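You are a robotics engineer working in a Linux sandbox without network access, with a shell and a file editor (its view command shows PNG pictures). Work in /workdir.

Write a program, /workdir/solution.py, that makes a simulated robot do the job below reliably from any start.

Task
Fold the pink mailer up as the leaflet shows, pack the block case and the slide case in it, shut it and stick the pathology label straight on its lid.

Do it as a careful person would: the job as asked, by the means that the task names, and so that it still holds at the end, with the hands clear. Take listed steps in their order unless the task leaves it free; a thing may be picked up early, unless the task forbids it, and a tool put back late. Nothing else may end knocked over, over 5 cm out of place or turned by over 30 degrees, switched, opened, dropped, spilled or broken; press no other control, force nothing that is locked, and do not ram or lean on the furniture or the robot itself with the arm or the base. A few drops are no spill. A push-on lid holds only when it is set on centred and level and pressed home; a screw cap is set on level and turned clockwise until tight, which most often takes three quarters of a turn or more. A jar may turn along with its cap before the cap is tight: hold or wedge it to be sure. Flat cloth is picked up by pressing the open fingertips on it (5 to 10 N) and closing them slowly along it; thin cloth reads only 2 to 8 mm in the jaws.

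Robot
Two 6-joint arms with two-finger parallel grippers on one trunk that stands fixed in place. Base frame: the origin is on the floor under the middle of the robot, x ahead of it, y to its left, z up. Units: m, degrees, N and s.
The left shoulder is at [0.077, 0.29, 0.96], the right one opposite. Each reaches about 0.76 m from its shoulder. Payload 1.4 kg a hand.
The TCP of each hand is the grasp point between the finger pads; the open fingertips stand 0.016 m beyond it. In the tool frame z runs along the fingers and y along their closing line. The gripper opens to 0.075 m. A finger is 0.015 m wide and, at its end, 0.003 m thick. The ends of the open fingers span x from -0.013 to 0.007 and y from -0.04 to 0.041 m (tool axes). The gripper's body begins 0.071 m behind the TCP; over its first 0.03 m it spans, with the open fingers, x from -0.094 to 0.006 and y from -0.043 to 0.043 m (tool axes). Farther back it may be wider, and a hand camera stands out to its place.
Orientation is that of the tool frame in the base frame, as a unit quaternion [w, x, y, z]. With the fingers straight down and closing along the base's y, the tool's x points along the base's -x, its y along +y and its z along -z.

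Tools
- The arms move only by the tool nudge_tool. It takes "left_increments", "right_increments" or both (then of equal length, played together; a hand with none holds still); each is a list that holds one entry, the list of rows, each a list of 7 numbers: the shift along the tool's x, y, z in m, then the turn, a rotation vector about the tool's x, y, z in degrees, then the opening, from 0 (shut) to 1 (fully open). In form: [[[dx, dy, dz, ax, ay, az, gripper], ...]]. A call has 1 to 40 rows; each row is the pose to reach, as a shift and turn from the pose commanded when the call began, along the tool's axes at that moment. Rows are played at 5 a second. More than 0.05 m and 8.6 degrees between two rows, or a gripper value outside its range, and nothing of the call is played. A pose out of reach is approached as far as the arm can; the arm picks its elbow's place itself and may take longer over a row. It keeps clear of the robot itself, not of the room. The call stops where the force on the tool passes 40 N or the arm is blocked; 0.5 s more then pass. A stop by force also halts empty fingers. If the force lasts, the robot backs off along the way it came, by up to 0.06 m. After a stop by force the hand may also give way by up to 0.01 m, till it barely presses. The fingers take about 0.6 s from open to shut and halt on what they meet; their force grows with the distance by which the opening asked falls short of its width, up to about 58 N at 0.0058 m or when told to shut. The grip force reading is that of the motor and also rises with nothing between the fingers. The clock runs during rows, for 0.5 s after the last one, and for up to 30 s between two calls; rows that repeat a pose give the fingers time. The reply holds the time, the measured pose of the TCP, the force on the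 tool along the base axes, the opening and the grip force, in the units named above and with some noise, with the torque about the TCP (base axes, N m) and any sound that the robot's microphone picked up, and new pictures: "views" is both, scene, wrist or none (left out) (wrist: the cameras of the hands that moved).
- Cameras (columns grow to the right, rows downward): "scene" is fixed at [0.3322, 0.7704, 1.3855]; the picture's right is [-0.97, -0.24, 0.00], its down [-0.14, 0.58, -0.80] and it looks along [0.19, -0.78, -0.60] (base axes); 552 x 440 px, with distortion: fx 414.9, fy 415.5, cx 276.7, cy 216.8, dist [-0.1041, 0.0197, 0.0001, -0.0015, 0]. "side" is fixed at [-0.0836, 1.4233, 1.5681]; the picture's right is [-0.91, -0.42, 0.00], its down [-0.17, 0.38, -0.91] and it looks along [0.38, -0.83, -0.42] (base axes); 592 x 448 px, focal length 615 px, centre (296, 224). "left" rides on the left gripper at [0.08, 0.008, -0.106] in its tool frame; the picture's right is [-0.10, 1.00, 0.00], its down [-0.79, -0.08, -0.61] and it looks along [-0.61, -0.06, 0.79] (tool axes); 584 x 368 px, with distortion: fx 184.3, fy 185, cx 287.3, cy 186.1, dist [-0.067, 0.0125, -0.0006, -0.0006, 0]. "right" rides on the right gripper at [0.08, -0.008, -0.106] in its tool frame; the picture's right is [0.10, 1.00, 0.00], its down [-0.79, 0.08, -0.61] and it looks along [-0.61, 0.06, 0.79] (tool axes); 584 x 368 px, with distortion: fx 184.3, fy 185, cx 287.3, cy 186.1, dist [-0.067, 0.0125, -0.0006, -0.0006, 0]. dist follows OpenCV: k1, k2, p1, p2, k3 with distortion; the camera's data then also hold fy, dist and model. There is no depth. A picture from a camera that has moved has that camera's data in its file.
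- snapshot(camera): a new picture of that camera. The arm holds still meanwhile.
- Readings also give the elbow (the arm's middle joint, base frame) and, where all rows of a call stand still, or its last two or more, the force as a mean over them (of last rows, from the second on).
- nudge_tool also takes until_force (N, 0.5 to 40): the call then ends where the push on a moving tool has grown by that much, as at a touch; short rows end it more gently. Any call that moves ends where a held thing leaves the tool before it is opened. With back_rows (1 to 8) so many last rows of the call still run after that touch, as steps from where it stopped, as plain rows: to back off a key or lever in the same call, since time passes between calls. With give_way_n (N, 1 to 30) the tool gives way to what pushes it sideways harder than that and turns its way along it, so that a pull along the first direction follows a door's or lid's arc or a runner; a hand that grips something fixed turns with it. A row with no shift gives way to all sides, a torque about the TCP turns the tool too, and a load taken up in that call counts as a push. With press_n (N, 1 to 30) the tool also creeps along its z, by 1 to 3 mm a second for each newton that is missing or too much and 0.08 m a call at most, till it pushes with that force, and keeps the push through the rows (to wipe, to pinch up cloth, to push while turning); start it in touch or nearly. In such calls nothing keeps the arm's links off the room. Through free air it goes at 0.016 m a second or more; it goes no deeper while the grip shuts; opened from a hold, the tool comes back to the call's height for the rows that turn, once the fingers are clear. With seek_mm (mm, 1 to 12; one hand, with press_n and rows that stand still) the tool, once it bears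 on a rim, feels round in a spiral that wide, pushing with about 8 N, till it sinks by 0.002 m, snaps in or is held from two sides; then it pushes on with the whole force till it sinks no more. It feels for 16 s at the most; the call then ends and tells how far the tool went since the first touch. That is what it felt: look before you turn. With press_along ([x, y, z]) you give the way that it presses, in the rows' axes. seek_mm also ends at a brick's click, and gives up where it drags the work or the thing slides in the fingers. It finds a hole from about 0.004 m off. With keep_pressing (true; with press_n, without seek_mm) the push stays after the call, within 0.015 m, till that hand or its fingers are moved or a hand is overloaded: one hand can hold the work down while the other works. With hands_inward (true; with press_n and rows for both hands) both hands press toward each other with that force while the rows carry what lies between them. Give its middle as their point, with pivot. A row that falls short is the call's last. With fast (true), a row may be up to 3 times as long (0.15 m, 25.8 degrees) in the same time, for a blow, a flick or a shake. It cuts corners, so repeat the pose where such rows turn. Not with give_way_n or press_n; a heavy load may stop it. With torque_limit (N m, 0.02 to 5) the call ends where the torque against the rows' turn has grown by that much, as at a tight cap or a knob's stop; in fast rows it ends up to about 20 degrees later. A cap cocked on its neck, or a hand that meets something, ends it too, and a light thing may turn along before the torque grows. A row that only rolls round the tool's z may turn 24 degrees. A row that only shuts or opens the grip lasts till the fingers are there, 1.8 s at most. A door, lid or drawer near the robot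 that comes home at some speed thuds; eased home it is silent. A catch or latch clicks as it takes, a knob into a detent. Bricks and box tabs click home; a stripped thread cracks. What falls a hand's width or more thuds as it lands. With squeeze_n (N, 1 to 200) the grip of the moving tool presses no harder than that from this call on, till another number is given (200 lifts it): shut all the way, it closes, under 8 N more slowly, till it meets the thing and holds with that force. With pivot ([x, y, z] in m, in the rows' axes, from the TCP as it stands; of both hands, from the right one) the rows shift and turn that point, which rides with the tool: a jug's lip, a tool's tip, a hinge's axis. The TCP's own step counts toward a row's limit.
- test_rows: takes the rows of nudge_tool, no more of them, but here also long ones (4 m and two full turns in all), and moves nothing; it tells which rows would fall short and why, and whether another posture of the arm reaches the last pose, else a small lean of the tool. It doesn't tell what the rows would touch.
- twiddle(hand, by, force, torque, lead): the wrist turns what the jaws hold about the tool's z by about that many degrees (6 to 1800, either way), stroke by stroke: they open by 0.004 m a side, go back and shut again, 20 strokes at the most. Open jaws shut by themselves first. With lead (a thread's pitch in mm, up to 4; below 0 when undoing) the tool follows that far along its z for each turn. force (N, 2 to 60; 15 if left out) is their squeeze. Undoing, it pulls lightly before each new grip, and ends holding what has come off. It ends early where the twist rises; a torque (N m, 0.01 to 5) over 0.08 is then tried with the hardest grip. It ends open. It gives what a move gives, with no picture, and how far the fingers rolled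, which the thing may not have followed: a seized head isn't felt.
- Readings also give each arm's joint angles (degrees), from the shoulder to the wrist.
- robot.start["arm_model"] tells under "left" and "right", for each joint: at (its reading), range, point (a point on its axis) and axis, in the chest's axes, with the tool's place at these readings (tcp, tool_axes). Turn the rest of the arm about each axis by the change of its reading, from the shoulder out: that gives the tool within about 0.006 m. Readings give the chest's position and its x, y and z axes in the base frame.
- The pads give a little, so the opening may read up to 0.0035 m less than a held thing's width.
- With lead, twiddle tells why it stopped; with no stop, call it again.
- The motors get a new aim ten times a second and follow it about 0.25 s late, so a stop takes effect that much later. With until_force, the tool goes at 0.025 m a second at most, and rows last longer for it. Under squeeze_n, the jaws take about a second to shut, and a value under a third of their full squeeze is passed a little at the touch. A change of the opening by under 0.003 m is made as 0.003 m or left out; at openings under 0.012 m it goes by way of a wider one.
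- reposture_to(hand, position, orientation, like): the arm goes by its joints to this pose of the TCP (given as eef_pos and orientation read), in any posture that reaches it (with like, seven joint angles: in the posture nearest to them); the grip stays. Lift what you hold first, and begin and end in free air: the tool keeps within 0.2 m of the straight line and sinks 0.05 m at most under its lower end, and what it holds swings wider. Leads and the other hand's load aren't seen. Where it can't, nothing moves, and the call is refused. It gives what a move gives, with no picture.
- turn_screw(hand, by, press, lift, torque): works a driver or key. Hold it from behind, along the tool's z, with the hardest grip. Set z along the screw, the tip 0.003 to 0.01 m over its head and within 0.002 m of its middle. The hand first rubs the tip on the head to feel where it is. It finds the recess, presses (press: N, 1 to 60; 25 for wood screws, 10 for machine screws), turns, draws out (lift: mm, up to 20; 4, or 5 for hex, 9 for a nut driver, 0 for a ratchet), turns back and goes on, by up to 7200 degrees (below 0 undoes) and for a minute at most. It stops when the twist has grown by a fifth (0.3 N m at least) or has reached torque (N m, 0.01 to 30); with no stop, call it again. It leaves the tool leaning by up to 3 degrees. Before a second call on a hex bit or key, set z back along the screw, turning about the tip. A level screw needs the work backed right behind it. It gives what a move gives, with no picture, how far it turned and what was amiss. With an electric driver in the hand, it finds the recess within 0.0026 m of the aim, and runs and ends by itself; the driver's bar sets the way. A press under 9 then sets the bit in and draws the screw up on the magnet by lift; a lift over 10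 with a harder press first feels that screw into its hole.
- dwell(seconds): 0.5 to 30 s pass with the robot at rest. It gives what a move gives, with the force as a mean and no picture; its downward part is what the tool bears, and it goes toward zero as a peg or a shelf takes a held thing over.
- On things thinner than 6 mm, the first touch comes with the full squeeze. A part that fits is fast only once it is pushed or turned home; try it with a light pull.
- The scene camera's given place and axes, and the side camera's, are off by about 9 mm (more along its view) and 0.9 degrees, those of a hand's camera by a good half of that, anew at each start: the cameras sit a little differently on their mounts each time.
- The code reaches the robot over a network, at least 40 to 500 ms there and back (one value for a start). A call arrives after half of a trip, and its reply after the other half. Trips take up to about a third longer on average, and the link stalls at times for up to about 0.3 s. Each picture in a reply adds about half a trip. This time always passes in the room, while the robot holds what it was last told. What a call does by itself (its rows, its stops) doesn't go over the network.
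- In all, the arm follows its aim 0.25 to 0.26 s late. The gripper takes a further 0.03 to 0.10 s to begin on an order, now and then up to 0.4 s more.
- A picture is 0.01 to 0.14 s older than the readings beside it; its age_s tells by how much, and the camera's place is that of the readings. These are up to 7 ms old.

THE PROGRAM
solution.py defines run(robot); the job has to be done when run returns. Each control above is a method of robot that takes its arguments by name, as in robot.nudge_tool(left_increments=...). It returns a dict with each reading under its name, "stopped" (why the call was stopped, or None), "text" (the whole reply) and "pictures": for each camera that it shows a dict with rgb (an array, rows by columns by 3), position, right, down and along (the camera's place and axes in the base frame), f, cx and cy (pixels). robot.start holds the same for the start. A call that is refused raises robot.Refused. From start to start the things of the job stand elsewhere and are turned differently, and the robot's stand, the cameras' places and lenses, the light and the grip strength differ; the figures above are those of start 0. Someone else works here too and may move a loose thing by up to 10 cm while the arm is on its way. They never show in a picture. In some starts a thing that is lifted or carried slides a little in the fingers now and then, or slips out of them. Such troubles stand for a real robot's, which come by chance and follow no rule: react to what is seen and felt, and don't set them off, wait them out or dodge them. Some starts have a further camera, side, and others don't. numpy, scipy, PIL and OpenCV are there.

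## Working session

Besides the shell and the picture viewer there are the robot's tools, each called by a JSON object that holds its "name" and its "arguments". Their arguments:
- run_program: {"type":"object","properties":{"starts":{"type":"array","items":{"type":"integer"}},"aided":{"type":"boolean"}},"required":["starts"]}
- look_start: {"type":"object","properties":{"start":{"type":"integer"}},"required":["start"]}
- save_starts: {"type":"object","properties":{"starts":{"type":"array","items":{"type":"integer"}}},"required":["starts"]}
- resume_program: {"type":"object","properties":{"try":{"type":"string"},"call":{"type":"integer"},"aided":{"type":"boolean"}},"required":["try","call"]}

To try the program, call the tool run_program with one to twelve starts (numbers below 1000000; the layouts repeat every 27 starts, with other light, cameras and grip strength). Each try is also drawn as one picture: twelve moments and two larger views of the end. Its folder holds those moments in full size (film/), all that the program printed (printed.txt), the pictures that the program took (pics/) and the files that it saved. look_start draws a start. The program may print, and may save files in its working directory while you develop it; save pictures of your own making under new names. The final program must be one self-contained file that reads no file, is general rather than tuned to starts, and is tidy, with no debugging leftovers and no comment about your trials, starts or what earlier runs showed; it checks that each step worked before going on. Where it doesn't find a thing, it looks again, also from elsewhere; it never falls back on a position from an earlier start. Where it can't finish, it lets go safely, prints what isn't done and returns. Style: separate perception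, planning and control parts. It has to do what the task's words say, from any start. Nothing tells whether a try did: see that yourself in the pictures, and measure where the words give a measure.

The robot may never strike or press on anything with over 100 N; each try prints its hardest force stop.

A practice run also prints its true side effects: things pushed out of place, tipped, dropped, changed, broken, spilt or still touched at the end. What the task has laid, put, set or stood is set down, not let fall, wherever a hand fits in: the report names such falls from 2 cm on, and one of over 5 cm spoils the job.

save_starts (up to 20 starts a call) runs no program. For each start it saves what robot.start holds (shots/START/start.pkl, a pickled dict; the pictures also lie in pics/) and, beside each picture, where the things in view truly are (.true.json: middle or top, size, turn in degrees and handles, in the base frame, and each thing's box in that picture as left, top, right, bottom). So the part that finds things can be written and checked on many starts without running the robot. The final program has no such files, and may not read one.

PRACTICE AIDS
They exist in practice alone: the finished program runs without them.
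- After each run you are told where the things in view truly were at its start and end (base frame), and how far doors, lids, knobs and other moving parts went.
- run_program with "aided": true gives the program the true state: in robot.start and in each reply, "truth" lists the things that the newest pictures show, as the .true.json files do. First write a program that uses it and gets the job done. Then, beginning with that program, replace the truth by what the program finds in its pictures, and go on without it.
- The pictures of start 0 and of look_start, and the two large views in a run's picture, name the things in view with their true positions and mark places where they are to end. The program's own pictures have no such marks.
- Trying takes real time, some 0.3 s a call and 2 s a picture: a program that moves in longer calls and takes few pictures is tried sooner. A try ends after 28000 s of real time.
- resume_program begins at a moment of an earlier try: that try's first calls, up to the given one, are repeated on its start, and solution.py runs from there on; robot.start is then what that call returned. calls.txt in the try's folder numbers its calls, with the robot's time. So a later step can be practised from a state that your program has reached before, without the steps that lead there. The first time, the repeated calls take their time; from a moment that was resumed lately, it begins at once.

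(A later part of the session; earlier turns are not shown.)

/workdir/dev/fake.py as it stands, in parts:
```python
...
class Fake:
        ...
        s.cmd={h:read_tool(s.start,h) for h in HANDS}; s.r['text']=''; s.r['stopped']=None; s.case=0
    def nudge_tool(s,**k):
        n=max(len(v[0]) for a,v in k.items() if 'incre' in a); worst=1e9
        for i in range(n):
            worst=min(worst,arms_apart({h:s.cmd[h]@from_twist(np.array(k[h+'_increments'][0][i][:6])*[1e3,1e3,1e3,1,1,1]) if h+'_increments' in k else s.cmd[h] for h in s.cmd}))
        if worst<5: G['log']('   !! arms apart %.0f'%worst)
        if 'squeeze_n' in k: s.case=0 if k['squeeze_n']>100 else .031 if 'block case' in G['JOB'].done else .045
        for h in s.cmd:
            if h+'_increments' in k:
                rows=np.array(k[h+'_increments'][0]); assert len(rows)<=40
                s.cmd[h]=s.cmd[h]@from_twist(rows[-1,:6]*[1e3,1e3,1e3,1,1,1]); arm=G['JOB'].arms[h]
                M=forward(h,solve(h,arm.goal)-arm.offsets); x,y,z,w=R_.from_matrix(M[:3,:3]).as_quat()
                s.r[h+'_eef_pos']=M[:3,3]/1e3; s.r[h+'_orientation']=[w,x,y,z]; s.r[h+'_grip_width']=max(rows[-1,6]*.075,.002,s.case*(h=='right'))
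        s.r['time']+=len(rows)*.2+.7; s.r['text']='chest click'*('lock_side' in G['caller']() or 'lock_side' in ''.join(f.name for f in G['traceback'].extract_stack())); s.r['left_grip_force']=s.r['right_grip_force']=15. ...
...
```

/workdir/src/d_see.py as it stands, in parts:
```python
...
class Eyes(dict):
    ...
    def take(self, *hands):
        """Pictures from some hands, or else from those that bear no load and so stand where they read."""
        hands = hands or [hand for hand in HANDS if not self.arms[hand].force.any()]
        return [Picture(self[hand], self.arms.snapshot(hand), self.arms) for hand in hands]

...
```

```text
truly, parts that move: pink mailer right front ear turns from 90 (shut) to 0 (open) degrees: -0 at the start, -27.9 to 162.6 on the way, 89.5 at the end; pink mailer front wall turns from 90 (shut) to 0 (open) degrees: 0 at the start, 0 to 146.8 on the way, 89.2 at the end; pink mailer right inner wall turns from 90 (shut) to 0 (open) degrees: -0 at the start, -0 to 99.7 on the way, 97.9 at the end; pink mailer right wall top turns from 90 (shut) to 0 (open) degrees: -0 at the start, -0 to 98 on the way, 81.4 at the end; pink mailer right outer wall turns from 90 (shut) to 0 (open) degrees: -0 at the start, -0.1 to 90.6 on the way, 89.6 at the end; pink mailer left front ear turns from 90 (shut) to 0 (open) degrees: -0 at the start, -27.9 to 156.5 on the way, 89.5 at the end; pink mailer right back ear turns from 90 (shut) to 0 (open) degrees: 0 at the start, 0 to 171 on the way, 89.5 at the end; pink mailer left outer wall turns from 90 (shut) to 0 (open) degrees: -0 at the start, -0.1 to 90.4 on the way, 89.7 at the end

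start 110: the program ran to its end; ended at 1075 s after 503 calls; force stops 0; side effects: none; picture: runs/086_start110/film.png
truly, at the start (base frame, m): pink mailer middle [0.404, 0.277, 0.741], turned -104.0 degrees; block case middle [0.47, -0.11, 0.758], turned -90.0 degrees; pink mailer inside top [0.408, 0.277, 0.743], turned -104.0 degrees; slide case middle [0.398, -0.11, 0.757], turned -90.0 degrees; pathology label middle [0.571, -0.11, 0.823], turned -90.0 degrees; pink mailer right front ear middle [0.3, 0.198, 0.741], turned to -0.0 degrees (shut 90.0, open 0.0); pink mailer right wall top middle [0.368, 0.132, 0.741], turned to -0.0 degrees (shut 90.0, open 0.0); pink mailer right outer wall middle [0.377, 0.166, 0.741], turned to -0.0 degrees (shut 90.0, open 0.0); pink mailer right inner wall middle [0.36, 0.099, 0.741], turned to -0.0 degrees (shut 90.0, open 0.0); pink mailer front wall middle [0.324, 0.297, 0.741], turned to 0.0 degrees (shut 90.0, open 0.0); pink mailer right back ear middle [0.459, 0.158, 0.741], turned to 0.0 degrees (shut 90.0, open 0.0); pink mailer back wall middle [0.485, 0.257, 0.741], turned to -0.0 degrees (shut 90.0, open 0.0); pink mailer left front ear middle [0.35, 0.397, 0.741], turned to -0.0 degrees (shut 90.0, open 0.0); pink mailer right lid wing middle [0.541, 0.146, 0.741], turned to 0.0 degrees (shut 90.0, open 0.0); pink mailer left outer wall middle [0.432, 0.389, 0.741], turned to -0.0 degrees (shut 90.0, open 0.0); pink mailer lid middle [0.564, 0.238, 0.741], turned to -0.0 degrees (shut 90.0, open 0.0)
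truly, at the end (base frame, m): pink mailer middle [0.409, 0.085, 0.741], turned -89.0 degrees; block case middle [0.417, 0.057, 0.753], turned -179.0 degrees; pink mailer inside top [0.413, 0.086, 0.743], turned -89.0 degrees; slide case middle [0.415, 0.116, 0.752], turned -176.0 degrees; pathology label middle [0.413, 0.067, 0.804], turned -89.0 degrees; pink mailer left wall top middle [0.408, 0.166, 0.805], turned to 80.9 degrees (shut 90.0, open 0.0); pink mailer left front ear middle [0.379, 0.165, 0.772], turned to 89.5 degrees (shut 90.0, open 0.0); pink mailer left outer wall middle [0.408, 0.169, 0.773], turned to 89.6 degrees (shut 90.0, open 0.0); pink mailer left inner wall middle [0.408, 0.162, 0.775], turned to 98.4 degrees (shut 90.0, open 0.0); pink mailer left lid wing middle [0.41, 0.153, 0.78], turned to 100.5 degrees (shut 90.0, open 0.0); pink mailer left back ear middle [0.436, 0.166, 0.771], turned to 89.5 degrees (shut 90.0, open 0.0); pink mailer front wall middle [0.357, 0.085, 0.773], turned to 89.2 degrees (shut 90.0, open 0.0); pink mailer lid middle [0.409, 0.085, 0.802], turned to 91.5 degrees (shut 90.0, open 0.0); pink mailer tuck flap middle [0.36, 0.085, 0.772], turned to 88.1 degrees (shut 90.0, open 0.0); pink mailer back wall middle [0.46, 0.086, 0.773], turned to 91.2 degrees (shut 90.0, open 0.0); dispatch board middle [0.52, -0.11, 0.744], turned -90.0 degrees
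truly, parts that move: pink mailer right front ear turns from 90 (shut) to 0 (open) degrees: -0 at the start, -25 to 162.6 on the way, 89.5 at the end; pink mailer right wall top turns from 90 (shut) to 0 (open) degrees: -0 at the start, -0 to 98.2 on the way, 82.2 at the end; pink mailer right outer wall turns from 90 (shut) to 0 (open) degrees: -0 at the start, -0.1 to 90.6 on the way, 89.6 at the end; pink mailer right inner wall turns from 90 (shut) to 0 (open) degrees: -0 at the start, -0 to 111 on the way, 97.1 at the end; pink mailer front wall turns from 90 (shut) to 0 (open) degrees: 0 at the start, 0 to 145.5 on the way, 89.2 at the end; pink mailer right back ear turns from 90 (shut) to 0 (open) degrees: 0 at the start, 0 to 171.8 on the way, 89.5 at the end; pink mailer back wall turns from 90 (shut) to 0 (open) degrees: -0 at the start, -0 to 91.2 on the way, 91.2 at the end; pink mailer left front ear turns from 90 (shut) to 0 (open) degrees: -0 at the start, -25.5 to 158.1 on the way, 89.5 at the end

start 112: the program ran to its end; ended at 1042 s after 456 calls; force stops 0; side effects: none; picture: runs/086_start112/film.png
truly, at the start (base frame, m): pink mailer middle [0.402, 0.119, 0.741], turned 5.0 degrees; block case middle [0.466, -0.225, 0.758], turned -89.0 degrees; pink mailer inside top [0.402, 0.123, 0.743], turned 5.0 degrees; slide case middle [0.394, -0.226, 0.757], turned -89.0 degrees; pathology label middle [0.566, -0.223, 0.823], turned -89.0 degrees; pink mailer left outer wall middle [0.287, 0.108, 0.741], turned to -0.0 degrees (shut 90.0, open 0.0); pink mailer left wall top middle [0.253, 0.105, 0.741], turned to -0.0 degrees (shut 90.0, open 0.0); pink mailer left back ear middle [0.292, 0.191, 0.741], turned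 to 0.0 degrees (shut 90.0, open 0.0); pink mailer left front ear middle [0.307, 0.028, 0.741], turned to -0.0 degrees (shut 90.0, open 0.0); pink mailer left inner wall middle [0.219, 0.102, 0.741], turned to -0.0 degrees (shut 90.0, open 0.0); pink mailer back wall middle [0.394, 0.202, 0.741], turned to -0.0 degrees (shut 90.0, open 0.0); pink mailer front wall middle [0.41, 0.036, 0.741], turned to 0.0 degrees (shut 90.0, open 0.0); pink mailer left lid wing middle [0.292, 0.274, 0.741], turned to 0.0 degrees (shut 90.0, open 0.0); pink mailer lid middle [0.387, 0.283, 0.741], turned to -0.0 degrees (shut 90.0, open 0.0); pink mailer right outer wall middle [0.516, 0.129, 0.741], turned to -0.0 degrees (shut 90.0, open 0.0); pink mailer right back ear middle [0.497, 0.209, 0.741], turned to 0.0 degrees (shut 90.0, open 0.0)
truly, at the end (base frame, m): pink mailer middle [0.396, 0.037, 0.741], turned -90.0 degrees; block case middle [0.404, 0.009, 0.753], turned -179.0 degrees; pink mailer inside top [0.4, 0.037, 0.743], turned -90.0 degrees; slide case middle [0.403, 0.063, 0.752], turned -179.0 degrees; pathology label middle [0.396, 0.017, 0.804], turned -92.0 degrees; pink mailer left wall top middle [0.397, 0.117, 0.805], turned to 82.8 degrees (shut 90.0, open 0.0); pink mailer left front ear middle [0.368, 0.117, 0.772], turned to 89.5 degrees (shut 90.0, open 0.0); pink mailer left outer wall middle [0.397, 0.12, 0.773], turned to 89.6 degrees (shut 90.0, open 0.0); pink mailer left inner wall middle [0.397, 0.113, 0.775], turned to 96.4 degrees (shut 90.0, open 0.0); pink mailer left lid wing middle [0.398, 0.105, 0.78], turned to 100.3 degrees (shut 90.0, open 0.0); pink mailer left back ear middle [0.425, 0.117, 0.771], turned to 89.5 degrees (shut 90.0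, open 0.0); dispatch board middle [0.516, -0.224, 0.744], turned -89.0 degrees; pink mailer right wall top middle [0.396, -0.043, 0.805], turned to 83.5 degrees (shut 90.0, open 0.0); pink mailer right front ear middle [0.367, -0.043, 0.772], turned to 89.5 degrees (shut 90.0, open 0.0); pink mailer lid middle [0.397, 0.037, 0.802], turned to 91.5 degrees (shut 90.0, open 0.0); pink mailer front wall middle [0.344, 0.037, 0.773], turned to 89.2 degrees (shut 90.0, open 0.0)
truly, parts that move: pink mailer left outer wall turns from 90 (shut) to 0 (open) degrees: -0 at the start, -0 to 90.4 on the way, 89.6 at the end; pink mailer left wall top turns from 90 (shut) to 0 (open) degrees: -0 at the start, -0 to 98.3 on the way, 82.8 at the end; pink mailer left back ear turns from 90 (shut) to 0 (open) degrees: 0 at the start, 0 to 168.3 on the way, 89.5 at the end; pink mailer left front ear turns from 90 (shut) to 0 (open) degrees: -0 at the start, -27.9 to 159.1 on the way, 89.5 at the end; pink mailer left inner wall turns from 90 (shut) to 0 (open) degrees: -0 at the start, -0 to 98.3 on the way, 96.4 at the end; pink mailer back wall turns from 90 (shut) to 0 (open) degrees: -0 at the start, -0.1 to 91.2 on the way, 91.2 at the end; pink mailer front wall turns from 90 (shut) to 0 (open) degrees: 0 at the start, 0 to 146.5 on the way, 89.2 at the end; pink mailer left lid wing turns from 90 (shut) to 0 (open) degrees: 0 at the start, 0 to 172 on the way, 100.3 at the end

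start 114: the program ran to its end; ended at 955 s after 430 calls; force stops 0; side effects: none; picture: runs/086_start114/film.png
truly, at the start (base frame, m): pink mailer middle [0.417, 0.056, 0.741], turned -106.0 degrees; block case middle [0.577, -0.292, 0.758], turned -93.0 degrees; pink mailer inside top [0.421, 0.055, 0.743], turned -106.0 degrees; slide case middle [0.505, -0.289, 0.757], turned -93.0 degrees; pathology label middle [0.677, -0.298, 0.823], turned -93.0 degrees; pink mailer front wall middle [0.338, 0.08, 0.741], turned to 0.0 degrees (shut 90.0, open 0.0); pink mailer right front ear middle [0.31, -0.019, 0.741], turned to -0.0 degrees (shut 90.0, open 0.0); pink mailer left front ear middle [0.368, 0.178, 0.741], turned to -0.0 degrees (shut 90.0, open 0.0); pink mailer right outer wall middle [0.385, -0.054, 0.741], turned to -0.0 degrees (shut 90.0, open 0.0); pink mailer right wall top middle [0.375, -0.087, 0.741], turned to -0.0 degrees (shut 90.0, open 0.0); pink mailer right inner wall middle [0.365, -0.12, 0.741], turned to -0.0 degrees (shut 90.0, open 0.0); pink mailer left outer wall middle [0.45, 0.167, 0.741], turned to -0.0 degrees (shut 90.0, open 0.0); pink mailer back wall middle [0.497, 0.033, 0.741], turned to -0.0 degrees (shut 90.0, open 0.0); pink mailer right back ear middle [0.466, -0.065, 0.741], turned to 0.0 degrees (shut 90.0, open 0.0); pink mailer left wall top middle [0.46, 0.2, 0.741], turned to -0.0 degrees (shut 90.0, open 0.0); pink mailer left inner wall middle [0.469, 0.233, 0.741], turned to -0.0 degrees (shut 90.0, open 0.0)
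truly, at the end (base frame, m): pink mailer middle [0.428, 0.046, 0.741], turned -93.0 degrees; block case middle [0.439, 0.019, 0.753], turned 178.0 degrees; pink mailer inside top [0.432, 0.046, 0.743], turned -93.0 degrees; slide case middle [0.437, 0.073, 0.752], turned 177.0 degrees; pathology label middle [0.43, 0.026, 0.804], turned -94.0 degrees; pink mailer left wall top middle [0.433, 0.126, 0.805], turned to 80.4 degrees (shut 90.0, open 0.0); pink mailer left front ear middle [0.403, 0.128, 0.772], turned to 89.5 degrees (shut 90.0, open 0.0); pink mailer left outer wall middle [0.433, 0.13, 0.773], turned to 89.6 degrees (shut 90.0, open 0.0); pink mailer left inner wall middle [0.432, 0.123, 0.775], turned to 98.9 degrees (shut 90.0, open 0.0); pink mailer left lid wing middle [0.433, 0.114, 0.78], turned to 100.8 degrees (shut 90.0, open 0.0); pink mailer left back ear middle [0.461, 0.125, 0.771], turned to 89.5 degrees (shut 90.0, open 0.0); pink mailer front wall middle [0.376, 0.05, 0.773], turned to 89.2 degrees (shut 90.0, open 0.0); pink mailer tuck flap middle [0.379, 0.049, 0.772], turned to 88.1 degrees (shut 90.0, open 0.0); pink mailer lid middle [0.428, 0.046, 0.802], turned to 91.5 degrees (shut 90.0, open 0.0); pink mailer right wall top middle [0.423, -0.034, 0.805], turned to 83.3 degrees (shut 90.0, open 0.0); pink mailer back wall middle [0.479, 0.043, 0.773], turned to 91.2 degrees (shut 90.0, open 0.0)
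truly, parts that move: pink mailer front wall turns from 90 (shut) to 0 (open) degrees: 0 at the start, 0 to 144.3 on the way, 89.2 at the end; pink mailer right front ear turns from 90 (shut) to 0 (open) degrees: -0 at the start, -21.7 to 159.7 on the way, 89.5 at the end; pink mailer left front ear turns from 90 (shut) to 0 (open) degrees: -0 at the start, -25.2 to 157.5 on the way, 89.5 at the end; pink mailer right outer wall turns from 90 (shut) to 0 (open) degrees: -0 at the start, -0.1 to 90.6 on the way, 89.6 at the end; pink mailer right wall top turns from 90 (shut) to 0 (open) degrees: -0 at the start, -0.5 to 98.7 on the way, 83.3 at the end; pink mailer right inner wall turns from 90 (shut) to 0 (open) degrees: -0 at the start, -0.5 to 108.6 on the way, 96 at the end; pink mailer left outer wall turns from 90 (shut) to 0 (open) degrees: -0 at the start, -0 to 90.4 on the way, 89.6 at the end; pink mailer back wall turns from 90 (shut) to 0 (open) degrees: -0 at the start, -0 to 91.2 on the way, 91.2 at the end

start 116: the program ran to its end; ended at 1090 s after 510 calls; force stops 0; side effects: none; picture: runs/086_start116/film.png
truly, at the start (base frame, m): pink mailer middle [0.486, 0.223, 0.741], turned 144.0 degrees; block case middle [0.52, -0.16, 0.758], turned -90.0 degrees; pink mailer inside top [0.484, 0.22, 0.743], turned 144.0 degrees; slide case middle [0.448, -0.16, 0.757], turned -90.0 degrees; pathology label middle [0.621, -0.16, 0.823], turned -90.0 degrees; pink mailer right lid wing middle [0.312, 0.147, 0.741], turned to 0.0 degrees (shut 90.0, open 0.0); pink mailer right back ear middle [0.355, 0.218, 0.741], turned to 0.0 degrees (shut 90.0, open 0.0); pink mailer lid middle [0.389, 0.09, 0.741], turned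 to -0.0 degrees (shut 90.0, open 0.0); pink mailer back wall middle [0.437, 0.156, 0.741], turned to -0.0 degrees (shut 90.0, open 0.0); pink mailer tuck flap middle [0.343, 0.028, 0.741], turned to -0.0 degrees (shut 90.0, open 0.0); pink mailer right outer wall middle [0.393, 0.291, 0.741], turned to -0.0 degrees (shut 90.0, open 0.0); pink mailer right wall top middle [0.365, 0.312, 0.741], turned to -0.0 degrees (shut 90.0, open 0.0); pink mailer right inner wall middle [0.338, 0.332, 0.741], turned to -0.0 degrees (shut 90.0, open 0.0); pink mailer left lid wing middle [0.465, 0.034, 0.741], turned to 0.0 degrees (shut 90.0, open 0.0); pink mailer right front ear middle [0.452, 0.349, 0.741], turned to -0.0 degrees (shut 90.0, open 0.0); pink mailer left back ear middle [0.52, 0.097, 0.741], turned to 0.0 degrees (shut 90.0, open 0.0)
truly, at the end (base frame, m): pink mailer middle [0.433, 0.033, 0.741], turned -91.0 degrees; block case middle [0.438, 0.007, 0.753], turned 179.0 degrees; pink mailer inside top [0.437, 0.033, 0.743], turned -91.0 degrees; slide case middle [0.44, 0.061, 0.752], turned 179.0 degrees; pathology label middle [0.433, 0.017, 0.804], turned -92.0 degrees; pink mailer left wall top middle [0.435, 0.113, 0.805], turned to 82.9 degrees (shut 90.0, open 0.0); pink mailer left front ear middle [0.405, 0.114, 0.772], turned to 89.5 degrees (shut 90.0, open 0.0); pink mailer left outer wall middle [0.435, 0.117, 0.773], turned to 89.6 degrees (shut 90.0, open 0.0); pink mailer left inner wall middle [0.435, 0.11, 0.775], turned to 96.4 degrees (shut 90.0, open 0.0); pink mailer left lid wing middle [0.436, 0.101, 0.78], turned to 100.1 degrees (shut 90.0, open 0.0); pink mailer left back ear middle [0.463, 0.113, 0.771], turned to 89.5 degrees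 (shut 90.0, open 0.0); pink mailer right wall top middle [0.431, -0.047, 0.805], turned to 82.2 degrees (shut 90.0, open 0.0); pink mailer right front ear middle [0.401, -0.046, 0.772], turned to 89.5 degrees (shut 90.0, open 0.0); pink mailer front wall middle [0.381, 0.035, 0.773], turned to 89.2 degrees (shut 90.0, open 0.0); pink mailer right outer wall middle [0.431, -0.05, 0.773], turned to 89.6 degrees (shut 90.0, open 0.0); pink mailer tuck flap middle [0.384, 0.034, 0.772], turned to 88.1 degrees (shut 90.0, open 0.0)
truly, parts that move: pink mailer right lid wing turns from 90 (shut) to 0 (open) degrees: 0 at the start, 0 to 172 on the way, 100.5 at the end; pink mailer right back ear turns from 90 (shut) to 0 (open) degrees: 0 at the start, 0 to 167.9 on the way, 89.5 at the end; pink mailer lid turns from 90 (shut) to 0 (open) degrees: -0 at the start, -7.8 to 91.5 on the way, 91.5 at the end; pink mailer back wall turns from 90 (shut) to 0 (open) degrees: -0 at the start, -0.4 to 91.2 on the way, 91.2 at the end; pink mailer tuck flap turns from 90 (shut) to 0 (open) degrees: -0 at the start, -0.5 to 115.3 on the way, 88.1 at the end; pink mailer right outer wall turns from 90 (shut) to 0 (open) degrees: -0 at the start, -0.2 to 90.5 on the way, 89.6 at the end; pink mailer right wall top turns from 90 (shut) to 0 (open) degrees: -0 at the start, -0.3 to 98 on the way, 82.2 at the end; pink mailer right inner wall turns from 90 (shut) to 0 (open) degrees: -0 at the start, -0.2 to 99.7 on the way, 97.1 at the end

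start 118: the program ran to its end; ended at 1069 s after 487 calls; force stops 0; side effects: none; picture: runs/086_start118/film.png
truly, at the start (base frame, m): pink mailer middle [0.475, -0.003, 0.741], turned -89.0 degrees; block case middle [0.593, -0.292, 0.758], turned -86.0 degrees; pink mailer inside top [0.479, -0.003, 0.743], turned -89.0 degrees; slide case middle [0.522, -0.298, 0.757], turned -86.0 degrees; pathology label middle [0.694, -0.285, 0.823], turned -86.0 degrees; pink mailer front wall middle [0.392, -0.004, 0.741], turned to 0.0 degrees (shut 90.0, open 0.0); pink mailer right inner wall middle [0.477, -0.187, 0.741], turned to -0.0 degrees (shut 90.0, open 0.0); pink mailer right front ear middle [0.395, -0.107, 0.741], turned to -0.0 degrees (shut 90.0, open 0.0); pink mailer left front ear middle [0.392, 0.099, 0.741], turned to -0.0 degrees (shut 90.0, open 0.0); pink mailer right wall top middle [0.477, -0.153, 0.741], turned to -0.0 degrees (shut 90.0, open 0.0); pink mailer right outer wall middle [0.476, -0.118, 0.741], turned to -0.0 degrees (shut 90.0, open 0.0); pink mailer left outer wall middle [0.474, 0.112, 0.741], turned to -0.0 degrees (shut 90.0, open 0.0); pink mailer left wall top middle [0.474, 0.147, 0.741], turned to -0.0 degrees (shut 90.0, open 0.0); pink mailer right back ear middle [0.558, -0.105, 0.741], turned to 0.0 degrees (shut 90.0, open 0.0); pink mailer left inner wall middle [0.473, 0.181, 0.741], turned to -0.0 degrees (shut 90.0, open 0.0); dispatch board middle [0.643, -0.289, 0.744], turned -86.0 degrees
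truly, at the end (base frame, m): pink mailer middle [0.432, 0.06, 0.741], turned -91.0 degrees; block case middle [0.44, 0.034, 0.753], turned 179.0 degrees; pink mailer inside top [0.436, 0.06, 0.743], turned -91.0 degrees; slide case middle [0.438, 0.09, 0.752], turned 180.0 degrees; pathology label middle [0.429, 0.041, 0.804], turned -91.0 degrees; pink mailer left wall top middle [0.434, 0.14, 0.805], turned to 82.1 degrees (shut 90.0, open 0.0); pink mailer left front ear middle [0.404, 0.141, 0.772], turned to 89.5 degrees (shut 90.0, open 0.0); pink mailer left outer wall middle [0.434, 0.144, 0.773], turned to 89.6 degrees (shut 90.0, open 0.0); pink mailer left inner wall middle [0.433, 0.137, 0.775], turned to 97.2 degrees (shut 90.0, open 0.0); pink mailer left lid wing middle [0.435, 0.128, 0.78], turned to 100.5 degrees (shut 90.0, open 0.0); pink mailer left back ear middle [0.462, 0.14, 0.771], turned to 89.5 degrees (shut 90.0, open 0.0); pink mailer front wall middle [0.38, 0.061, 0.773], turned to 89.2 degrees (shut 90.0, open 0.0); pink mailer tuck flap middle [0.383, 0.061, 0.772], turned to 88.1 degrees (shut 90.0, open 0.0); pink mailer lid middle [0.432, 0.06, 0.802], turned to 91.5 degrees (shut 90.0, open 0.0); pink mailer right wall top middle [0.43, -0.02, 0.805], turned to 82.4 degrees (shut 90.0, open 0.0); pink mailer back wall middle [0.483, 0.059, 0.773], turned to 91.2 degrees (shut 90.0, open 0.0)
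truly, parts that move: pink mailer front wall turns from 90 (shut) to 0 (open) degrees: 0 at the start, 0 to 145.2 on the way, 89.2 at the end; pink mailer right inner wall turns from 90 (shut) to 0 (open) degrees: -0 at the start, -1.6 to 101.9 on the way, 96.9 at the end; pink mailer right front ear turns from 90 (shut) to 0 (open) degrees: -0 at the start, -24.3 to 160.6 on the way, 89.5 at the end; pink mailer left front ear turns from 90 (shut) to 0 (open) degrees: -0 at the start, -24.6 to 159.1 on the way, 89.5 at the end; pink mailer right wall top turns from 90 (shut) to 0 (open) degrees: -0 at the start, -0 to 98.3 on the way, 82.4 at the end; pink mailer right outer wall turns from 90 (shut) to 0 (open) degrees: -0 at the start, -0 to 90.6 on the way, 89.6 at the end; pink mailer left outer wall turns from 90 (shut) to 0 (open) degrees: -0 at the start, -0 to 90.4 on the way, 89.6 at the end; pink mailer left wall top turns from 90 (shut) to 0 (open) degrees: -0 at the start, -0.1 to 98.2 on the way, 82.1 at the end

start 121: the program ran to its end; ended at 1094 s after 490 calls; force stops 0; side effects: none; picture: runs/086_start121/film.png
truly, at the start (base frame, m): pink mailer middle [0.445, 0.091, 0.741], turned -153.0 degrees; block case middle [0.542, -0.276, 0.758], turned -93.0 degrees; pink mailer inside top [0.447, 0.088, 0.743], turned -153.0 degrees; slide case middle [0.47, -0.272, 0.757], turned -93.0 degrees; pathology label middle [0.643, -0.282, 0.823], turned -93.0 degrees; pink mailer right front ear middle [0.316, 0.117, 0.741], turned to -0.0 degrees (shut 90.0, open 0.0); pink mailer right inner wall middle [0.281, 0.007, 0.741], turned to -0.0 degrees (shut 90.0, open 0.0); pink mailer right wall top middle [0.311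, 0.023, 0.741], turned to -0.0 degrees (shut 90.0, open 0.0); pink mailer right outer wall middle [0.342, 0.039, 0.741], turned to -0.0 degrees (shut 90.0, open 0.0); pink mailer right back ear middle [0.391, -0.028, 0.741], turned to 0.0 degrees (shut 90.0, open 0.0); pink mailer front wall middle [0.407, 0.165, 0.741], turned to 0.0 degrees (shut 90.0, open 0.0); pink mailer right lid wing middle [0.435, -0.098, 0.741], turned to 0.0 degrees (shut 90.0, open 0.0); pink mailer back wall middle [0.483, 0.017, 0.741], turned to -0.0 degrees (shut 90.0, open 0.0); pink mailer left front ear middle [0.499, 0.211, 0.741], turned to -0.0 degrees (shut 90.0, open 0.0); pink mailer lid middle [0.52, -0.055, 0.741], turned to -0.0 degrees (shut 90.0, open 0.0); pink mailer left outer wall middle [0.547, 0.144, 0.741], turned to -0.0 degrees (shut 90.0, open 0.0)
truly, at the end (base frame, m): pink mailer middle [0.467, 0.053, 0.741], turned -95.0 degrees; block case middle [0.473, 0.024, 0.753], turned 176.0 degrees; pink mailer inside top [0.471, 0.053, 0.743], turned -95.0 degrees; slide case middle [0.475, 0.085, 0.759], turned 178.0 degrees; pathology label middle [0.468, 0.032, 0.804], turned -94.0 degrees; pink mailer left wall top middle [0.474, 0.133, 0.805], turned to 79.4 degrees (shut 90.0, open 0.0); pink mailer left front ear middle [0.445, 0.135, 0.772], turned to 89.5 degrees (shut 90.0, open 0.0); pink mailer left outer wall middle [0.474, 0.136, 0.773], turned to 89.7 degrees (shut 90.0, open 0.0); pink mailer left inner wall middle [0.473, 0.129, 0.775], turned to 99.9 degrees (shut 90.0, open 0.0); pink mailer left lid wing middle [0.474, 0.12, 0.78], turned to 100.2 degrees (shut 90.0, open 0.0); pink mailer left back ear middle [0.502, 0.13, 0.771], turned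 to 89.5 degrees (shut 90.0, open 0.0); pink mailer front wall middle [0.415, 0.057, 0.773], turned to 89.2 degrees (shut 90.0, open 0.0); pink mailer tuck flap middle [0.418, 0.057, 0.772], turned to 88.1 degrees (shut 90.0, open 0.0); dispatch board middle [0.592, -0.279, 0.744], turned -93.0 degrees; pink mailer lid middle [0.468, 0.053, 0.802], turned to 91.5 degrees (shut 90.0, open 0.0); pink mailer right wall top middle [0.461, -0.027, 0.805], turned to 80.5 degrees (shut 90.0, open 0.0)
truly, parts that move: pink mailer right front ear turns from 90 (shut) to 0 (open) degrees: -0 at the start, -25.5 to 162.1 on the way, 89.5 at the end; pink mailer right inner wall turns from 90 (shut) to 0 (open) degrees: -0 at the start, -1.6 to 109.4 on the way, 98.8 at the end; pink mailer right wall top turns from 90 (shut) to 0 (open) degrees: -0 at the start, -0 to 98.3 on the way, 80.5 at the end; pink mailer right outer wall turns from 90 (shut) to 0 (open) degrees: -0 at the start, -0 to 90.6 on the way, 89.6 at the end; pink mailer right back ear turns from 90 (shut) to 0 (open) degrees: 0 at the start, 0 to 169.2 on the way, 89.5 at the end; pink mailer front wall turns from 90 (shut) to 0 (open) degrees: 0 at the start, 0 to 145.7 on the way, 89.2 at the end; pink mailer right lid wing turns from 90 (shut) to 0 (open) degrees: 0 at the start, 0 to 170.3 on the way, 98.9 at the end; pink mailer back wall turns from 90 (shut) to 0 (open) degrees: -0 at the start, -0 to 91.2 on the way, 91.2 at the end

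start 123: the program ran to its end; ended at 1086 s after 502 calls; force stops 0; side effects: none; picture: runs/086_start123/film.png
truly, at the start (base frame, m): pink mailer middle [0.445, 0.106, 0.741], turned -87.0 degrees; block case middle [0.567, -0.24, 0.758], turned -94.0 degrees; pink mailer inside top [0.449, 0.107, 0.743], turned -87.0 degrees; slide case middle [0.495, -0.234, 0.757], turned -94.0 degrees; pathology label middle [0.667, -0.248, 0.823], turned -94.0 degrees; pink mailer front wall middle [0.363, 0.102, 0.741], turned to 0.0 degrees (shut 90.0, open 0.0); pink mailer right front ear middle [0.37, 0.0, 0.741], turned to -0.0 degrees (shut 90.0, open 0.0); pink mailer left front ear middle [0.358, 0.204, 0.741], turned to -0.0 degrees (shut 90.0, open 0.0); pink mailer right outer wall middle [0.452, -0.009, 0.741], turned to -0.0 degrees (shut 90.0, open 0.0); pink mailer left outer wall middle [0.439, 0.221, 0.741], turned to -0.0 degrees (shut 90.0, open 0.0); pink mailer right wall top middle [0.454, -0.043, 0.741], turned to -0.0 degrees (shut 90.0, open 0.0); pink mailer left wall top middle [0.437, 0.256, 0.741], turned to -0.0 degrees (shut 90.0, open 0.0); pink mailer back wall middle [0.528, 0.111, 0.741], turned to -0.0 degrees (shut 90.0, open 0.0); pink mailer right inner wall middle [0.455, -0.077, 0.741], turned to -0.0 degrees (shut 90.0, open 0.0); pink mailer left inner wall middle [0.435, 0.29, 0.741], turned to -0.0 degrees (shut 90.0, open 0.0); pink mailer right back ear middle [0.532, 0.008, 0.741], turned to 0.0 degrees (shut 90.0, open 0.0)
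truly, at the end (base frame, m): pink mailer middle [0.437, 0.038, 0.741], turned -89.0 degrees; block case middle [0.444, 0.012, 0.753], turned -179.0 degrees; pink mailer inside top [0.441, 0.038, 0.743], turned -89.0 degrees; slide case middle [0.442, 0.062, 0.752], turned -178.0 degrees; pathology label middle [0.439, 0.02, 0.804], turned -90.0 degrees; pink mailer left wall top middle [0.436, 0.118, 0.805], turned to 81.3 degrees (shut 90.0, open 0.0); pink mailer left front ear middle [0.407, 0.118, 0.772], turned to 89.5 degrees (shut 90.0, open 0.0); pink mailer left outer wall middle [0.436, 0.122, 0.773], turned to 89.6 degrees (shut 90.0, open 0.0); pink mailer left inner wall middle [0.437, 0.114, 0.775], turned to 98.0 degrees (shut 90.0, open 0.0); pink mailer left lid wing middle [0.438, 0.106, 0.78], turned to 100.2 degrees (shut 90.0, open 0.0); pink mailer left back ear middle [0.465, 0.118, 0.771], turned to 89.5 degrees (shut 90.0, open 0.0); pink mailer right wall top middle [0.438, -0.042, 0.805], turned to 85.0 degrees (shut 90.0, open 0.0); pink mailer right front ear middle [0.409, -0.042, 0.772], turned to 89.4 degrees (shut 90.0, open 0.0); pink mailer right outer wall middle [0.438, -0.046, 0.773], turned to 89.6 degrees (shut 90.0, open 0.0); pink mailer front wall middle [0.385, 0.037, 0.773], turned to 89.2 degrees (shut 90.0, open 0.0); pink mailer tuck flap middle [0.388, 0.037, 0.772], turned to 88.1 degrees (shut 90.0, open 0.0)
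truly, parts that move: pink mailer front wall turns from 90 (shut) to 0 (open) degrees: 0 at the start, 0 to 146.4 on the way, 89.2 at the end; pink mailer right front ear turns from 90 (shut) to 0 (open) degrees: -0 at the start, -27.6 to 157.8 on the way, 89.4 at the end; pink mailer left front ear turns from 90 (shut) to 0 (open) degrees: -0 at the start, -27.9 to 156.6 on the way, 89.5 at the end; pink mailer right outer wall turns from 90 (shut) to 0 (open) degrees: -0 at the start, -0 to 90.5 on the way, 89.6 at the end; pink mailer left outer wall turns from 90 (shut) to 0 (open) degrees: -0 at the start, -0.1 to 90.4 on the way, 89.6 at the end; pink mailer right wall top turns from 90 (shut) to 0 (open) degrees: -0 at the start, -0 to 98.1 on the way, 85 at the end; pink mailer left wall top turns from 90 (shut) to 0 (open) degrees: -0 at the start, -0.1 to 98.1 on the way, 81.3 at the end; pink mailer back wall turns from 90 (shut) to 0 (open) degrees: -0 at the start, -0.1 to 91.2 on the way, 91.2 at the end

start 126: the program ran to its end; ended at 1040 s after 445 calls; force stops 0; side effects: none; picture: runs/086_start126/film.png
truly, at the start (base frame, m): pink mailer middle [0.447, 0.179, 0.741], turned -105.0 degrees; block case middle [0.562, -0.149, 0.758], turned -87.0 degrees; pink mailer inside top [0.451, 0.178, 0.743], turned -105.0 degrees; slide case middle [0.49, -0.153, 0.757], turned -87.0 degrees; pathology label middle [0.662, -0.143, 0.823], turned -87.0 degrees; pink mailer right front ear middle [0.342, 0.101, 0.741], turned to -0.0 degrees (shut 90.0, open 0.0); pink mailer front wall middle [0.368, 0.2, 0.741], turned to 0.0 degrees (shut 90.0, open 0.0); pink mailer right outer wall middle [0.418, 0.068, 0.741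], turned to -0.0 degrees (shut 90.0, open 0.0); pink mailer right wall top middle [0.409, 0.034, 0.741], turned to -0.0 degrees (shut 90.0, open 0.0); pink mailer right inner wall middle [0.4, 0.001, 0.741], turned to -0.0 degrees (shut 90.0, open 0.0); pink mailer left front ear middle [0.395, 0.299, 0.741], turned to -0.0 degrees (shut 90.0, open 0.0); pink mailer right back ear middle [0.5, 0.059, 0.741], turned to 0.0 degrees (shut 90.0, open 0.0); pink mailer back wall middle [0.528, 0.158, 0.741], turned to -0.0 degrees (shut 90.0, open 0.0); pink mailer left outer wall middle [0.477, 0.29, 0.741], turned to -0.0 degrees (shut 90.0, open 0.0); pink mailer left wall top middle [0.486, 0.324, 0.741], turned to -0.0 degrees (shut 90.0, open 0.0); pink mailer left back ear middle [0.553, 0.257, 0.741], turned to 0.0 degrees (shut 90.0, open 0.0)
truly, at the end (base frame, m): pink mailer middle [0.43, 0.04, 0.741], turned -90.0 degrees; block case middle [0.436, 0.011, 0.753], turned 179.0 degrees; pink mailer inside top [0.434, 0.04, 0.743], turned -90.0 degrees; slide case middle [0.434, 0.069, 0.752], turned -177.0 degrees; pathology label middle [0.431, 0.021, 0.804], turned -91.0 degrees; pink mailer left wall top middle [0.43, 0.12, 0.805], turned to 82.1 degrees (shut 90.0, open 0.0); pink mailer left front ear middle [0.401, 0.121, 0.772], turned to 89.5 degrees (shut 90.0, open 0.0); pink mailer left outer wall middle [0.43, 0.124, 0.773], turned to 89.6 degrees (shut 90.0, open 0.0); pink mailer left inner wall middle [0.43, 0.117, 0.775], turned to 97.1 degrees (shut 90.0, open 0.0); pink mailer left lid wing middle [0.432, 0.108, 0.78], turned to 100.6 degrees (shut 90.0, open 0.0); pink mailer left back ear middle [0.459, 0.12, 0.771], turned to 89.5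 degrees (shut 90.0, open 0.0); pink mailer front wall middle [0.378, 0.041, 0.773], turned to 89.2 degrees (shut 90.0, open 0.0); pink mailer tuck flap middle [0.381, 0.041, 0.772], turned to 88.1 degrees (shut 90.0, open 0.0); pink mailer lid middle [0.43, 0.04, 0.802], turned to 91.5 degrees (shut 90.0, open 0.0); pink mailer right wall top middle [0.429, -0.04, 0.805], turned to 81.9 degrees (shut 90.0, open 0.0); pink mailer right front ear middle [0.4, -0.04, 0.772], turned to 89.5 degrees (shut 90.0, open 0.0)
truly, parts that move: pink mailer right front ear turns from 90 (shut) to 0 (open) degrees: -0 at the start, -27.9 to 162.8 on the way, 89.5 at the end; pink mailer front wall turns from 90 (shut) to 0 (open) degrees: 0 at the start, 0 to 146.9 on the way, 89.2 at the end; pink mailer right outer wall turns from 90 (shut) to 0 (open) degrees: -0 at the start, -0.3 to 90.5 on the way, 89.6 at the end; pink mailer right wall top turns from 90 (shut) to 0 (open) degrees: -0 at the start, -0.7 to 90.6 on the way, 81.9 at the end; pink mailer right inner wall turns from 90 (shut) to 0 (open) degrees: -0 at the start, -1.6 to 110 on the way, 97.4 at the end; pink mailer left front ear turns from 90 (shut) to 0 (open) degrees: -0 at the start, -27.9 to 158.5 on the way, 89.5 at the end; pink mailer right back ear turns from 90 (shut) to 0 (open) degrees: 0 at the start, 0 to 162.3 on the way, 89.5 at the end; pink mailer back wall turns from 90 (shut) to 0 (open) degrees: -0 at the start, -0.3 to 91.2 on the way, 91.2 at the end

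start 134: the program ran to its end; ended at 1034 s after 461 calls; force stops 0; side effects: none; picture: runs/086_start134/film.png
truly, at the start (base frame, m): pink mailer middle [0.478, 0.182, 0.741], turned -104.0 degrees; block case middle [0.624, -0.191, 0.758], turned -100.0 degrees; pink mailer inside top [0.482, 0.181, 0.743], turned -104.0 degrees; slide case middle [0.553, -0.179, 0.757], turned -100.0 degrees; pathology label middle [0.723, -0.209, 0.823], turned -100.0 degrees; pink mailer right front ear middle [0.374, 0.102, 0.741], turned to -0.0 degrees (shut 90.0, open 0.0); pink mailer front wall middle [0.398, 0.202, 0.741], turned to 0.0 degrees (shut 90.0, open 0.0); pink mailer right inner wall middle [0.434, 0.004, 0.741], turned to -0.0 degrees (shut 90.0, open 0.0); pink mailer right outer wall middle [0.45, 0.071, 0.741], turned to -0.0 degrees (shut 90.0, open 0.0); pink mailer left front ear middle [0.423, 0.301, 0.741], turned to -0.0 degrees (shut 90.0, open 0.0); pink mailer right wall top middle [0.442, 0.037, 0.741], turned to -0.0 degrees (shut 90.0, open 0.0); pink mailer left outer wall middle [0.506, 0.294, 0.741], turned to -0.0 degrees (shut 90.0, open 0.0); pink mailer right back ear middle [0.533, 0.063, 0.741], turned to 0.0 degrees (shut 90.0, open 0.0); pink mailer back wall middle [0.559, 0.162, 0.741], turned to -0.0 degrees (shut 90.0, open 0.0); pink mailer left wall top middle [0.514, 0.328, 0.741], turned to -0.0 degrees (shut 90.0, open 0.0); dispatch board middle [0.674, -0.2, 0.744], turned -100.0 degrees
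truly, at the end (base frame, m): pink mailer middle [0.46, 0.003, 0.741], turned -97.0 degrees; block case middle [0.461, -0.023, 0.753], turned 175.0 degrees; pink mailer inside top [0.464, 0.002, 0.743], turned -97.0 degrees; slide case middle [0.47, 0.033, 0.752], turned 173.0 degrees; pathology label middle [0.46, -0.015, 0.804], turned -97.0 degrees; pink mailer left front ear middle [0.441, 0.086, 0.772], turned to 89.5 degrees (shut 90.0, open 0.0); pink mailer left wall top middle [0.47, 0.082, 0.805], turned to 80.5 degrees (shut 90.0, open 0.0); pink mailer left outer wall middle [0.47, 0.086, 0.773], turned to 89.6 degrees (shut 90.0, open 0.0); pink mailer right wall top middle [0.45, -0.077, 0.805], turned to 81.8 degrees (shut 90.0, open 0.0); pink mailer left inner wall middle [0.469, 0.079, 0.775], turned to 98.8 degrees (shut 90.0, open 0.0); pink mailer right front ear middle [0.421, -0.073, 0.772], turned to 89.5 degrees (shut 90.0, open 0.0); pink mailer left lid wing middle [0.47, 0.07, 0.78], turned to 100.3 degrees (shut 90.0, open 0.0); pink mailer right outer wall middle [0.45, -0.08, 0.773], turned to 89.6 degrees (shut 90.0, open 0.0); pink mailer right inner wall middle [0.45, -0.073, 0.775], turned to 97.5 degrees (shut 90.0, open 0.0); pink mailer left back ear middle [0.498, 0.079, 0.771], turned to 89.5 degrees (shut 90.0, open 0.0); pink mailer right lid wing middle [0.453, -0.065, 0.779], turned to 99.8 degrees (shut 90.0, open 0.0)
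truly, parts that move: pink mailer right front ear turns from 90 (shut) to 0 (open) degrees: -0 at the start, -23.6 to 161.1 on the way, 89.5 at the end; pink mailer front wall turns from 90 (shut) to 0 (open) degrees: 0 at the start, 0 to 145 on the way, 89.2 at the end; pink mailer right inner wall turns from 90 (shut) to 0 (open) degrees: -0 at the start, -0 to 105.2 on the way, 97.5 at the end; pink mailer right outer wall turns from 90 (shut) to 0 (open) degrees: -0 at the start, -0.3 to 90.6 on the way, 89.6 at the end; pink mailer left front ear turns from 90 (shut) to 0 (open) degrees: -0 at the start, -24 to 157.7 on the way, 89.5 at the end; pink mailer right wall top turns from 90 (shut) to 0 (open) degrees: -0 at the start, -0 to 98.6 on the way, 81.8 at the end; pink mailer left outer wall turns from 90 (shut) to 0 (open) degrees: -0 at the start, -0 to 90.4 on the way, 89.6 at the end; pink mailer right back ear turns from 90 (shut) to 0 (open) degrees: 0 at the start, 0 to 168.4 on the way, 89.5 at the end
```

```bash
cd /workdir; cp solution.py bak/086/solution_final.py; for d in runs/086_*; do echo "$d: $(cat $d/printed.txt | head -3)"; done; ls runs/086_start121/pics | wc -l; ls runs/086_start121/film; grep -n "SIZES =\|PLACES =\|SHOVES =" -A1 src/*.py
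```

```text
runs/086_start108: 
runs/086_start109: 
runs/086_start110: 
runs/086_start112: 
runs/086_start114: 
runs/086_start116: 
runs/086_start118: 
runs/086_start121: 
runs/086_start123: 
runs/086_start126: 
runs/086_start128: 
runs/086_start134: 
208
00_0s.png
01_51s.png
02_92s.png
03_121s.png
04_182s.png
05_257s.png
06_362s.png
07_498s.png
08_685s.png
09_804s.png
10_944s.png
11_1094s.png
src/a_geom.py:164:SIZES = {'block case': (72, 46, 20), 'slide case': (84, 32, 18), 'label': (60, 85, 0)}
src/a_geom.py-165-HEIGHTS = {'block case': 8, 'slide case': 8, 'label': 83}
--
src/a_geom.py:167:PLACES = {'block case': (23, 6), 'slide case': (-30, 4), 'label': (20, 2)}
src/a_geom.py-168-# How far each case is shoved on toward the back wall, so that the tuck flap passes before it.
src/a_geom.py:169:SHOVES = {'block case': 7, 'slide case': 15}
src/a_geom.py-170-
```

View /workdir/runs/086_start121/film.png

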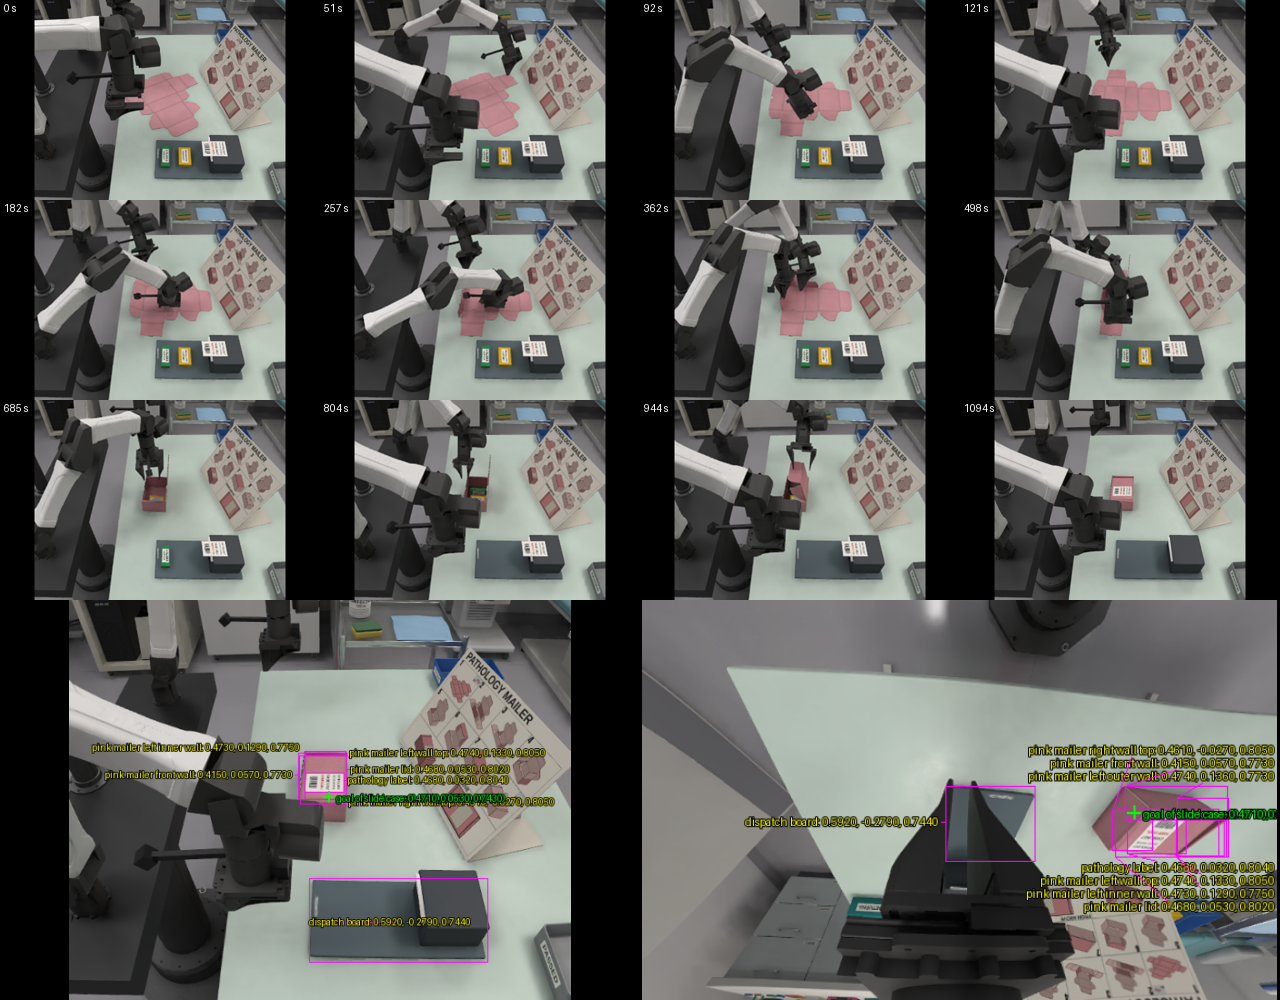

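```bash
cd /workdir; awk '$2>680 && $2<790' runs/086_start121/calls.txt | tr '\n' ';' | sed 's/nudge_tool/n/g; s/snapshot/S/g'; echo; ls runs/086_start121/pics | grep png | sed -n 50,85p | tr '\n' ' '
```

```text
299 680.2 s n;300 685.1 s n;301 685.2 s S;302 686.4 s n;303 694.0 s n;304 694.1 s S;305 696.7 s n;306 699.0 s n;307 700.4 s n;308 707.7 s n;309 710.1 s n;310 710.3 s S;311 710.5 s S;312 712.6 s n;313 714.8 s n;314 715.9 s n;315 718.4 s n;316 720.8 s n;317 724.3 s n;318 726.8 s n;319 729.2 s n;320 730.3 s n;321 733.8 s n;322 734.0 s S;323 734.2 s S;324 738.3 s n;325 739.4 s n;326 743.8 s n;327 743.9 s S;328 746.7 s n;329 746.8 s S;330 748.0 s n;331 751.1 s n;332 751.3 s S;333 754.9 s n;334 755.0 s S;335 755.3 s S;336 757.9 s n;337 758.1 s S;338 759.3 s n;339 762.4 s n;340 762.5 s S;341 766.2 s n;342 766.4 s S;343 768.9 s n;344 769.0 s S;345 771.8 s n;346 772.8 s n;347 775.9 s n;348 777.3 s n;349 781.3 s n;350 781.4 s S;351 781.6 s S;352 782.2 s S;353 785.0 s n;354 787.3 s n;355 788.7 s n;
226_right.png 228_right.png 252_right.png 263_right.png 274_right.png 290_left.png 304_left.png 325_left.png 326_right.png 333_right.png 338_left.png 339_right.png 340_right.png 346_right.png 350_right.png 356_left.png 357_right.png 369_left.png 370_right.png 374_right.png 376_right.png 379_right.png 381_right.png 382_right.png 384_right.png 387_right.png 390_right.png 392_right.png 398_left.png 399_right.png 400_right.png 406_right.png 410_left.png 411_right.png 424_right.png 437_right.png 
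```

```bash
cd /workdir; cat > dev/pm.py <<'E'
import sys,glob,cv2,numpy as np
r=sys.argv[1]; fs=sorted(glob.glob(f'/workdir/runs/{r}/pics/*.png'))
lo,hi=int(sys.argv[2]),int(sys.argv[3]); nc=int(sys.argv[4]) if len(sys.argv)>4 else 3
ims=[]
for f in fs:
    n=f.split('/')[-1]
    if lo<=int(n.split('_')[0])<=hi:
        im=cv2.imread(f)[::-1,::-1].copy(); im=im[:,60:-60].copy(); cv2.putText(im,n,(5,15),0,.5,(0,255,255)); ims.append(im)
while len(ims)%nc: ims.append(ims[0]*0)
cv2.imwrite('/workdir/v/a.png',np.vstack([np.hstack(ims[i:i+nc]) for i in range(0,len(ims),nc)]))
E
awk '$4=="snapshot"{n++; print n, $1, $2}' runs/086_start121/calls.txt | sed -n 50,85p | tr '\n' ';'; python3 dev/pm.py 086_start121 346 392 4
```

```text
50 233 525.2;51 248 559.4;52 261 589.9;53 281 636.9;54 282 637.1;55 288 655.1;56 293 671.0;57 294 671.2;58 295 671.7;59 301 685.2;60 304 694.1;61 310 710.3;62 311 710.5;63 322 734.0;64 323 734.2;65 327 743.9;66 329 746.8;67 332 751.3;68 334 755.0;69 335 755.3;70 337 758.1;71 340 762.5;72 342 766.4;73 344 769.0;74 350 781.4;75 351 781.6;76 352 782.2;77 358 795.3;78 361 803.9;79 362 804.1;80 375 836.9;81 387 869.3;82 391 883.6;83 392 883.8;84 407 920.4;85 413 938.5;
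```

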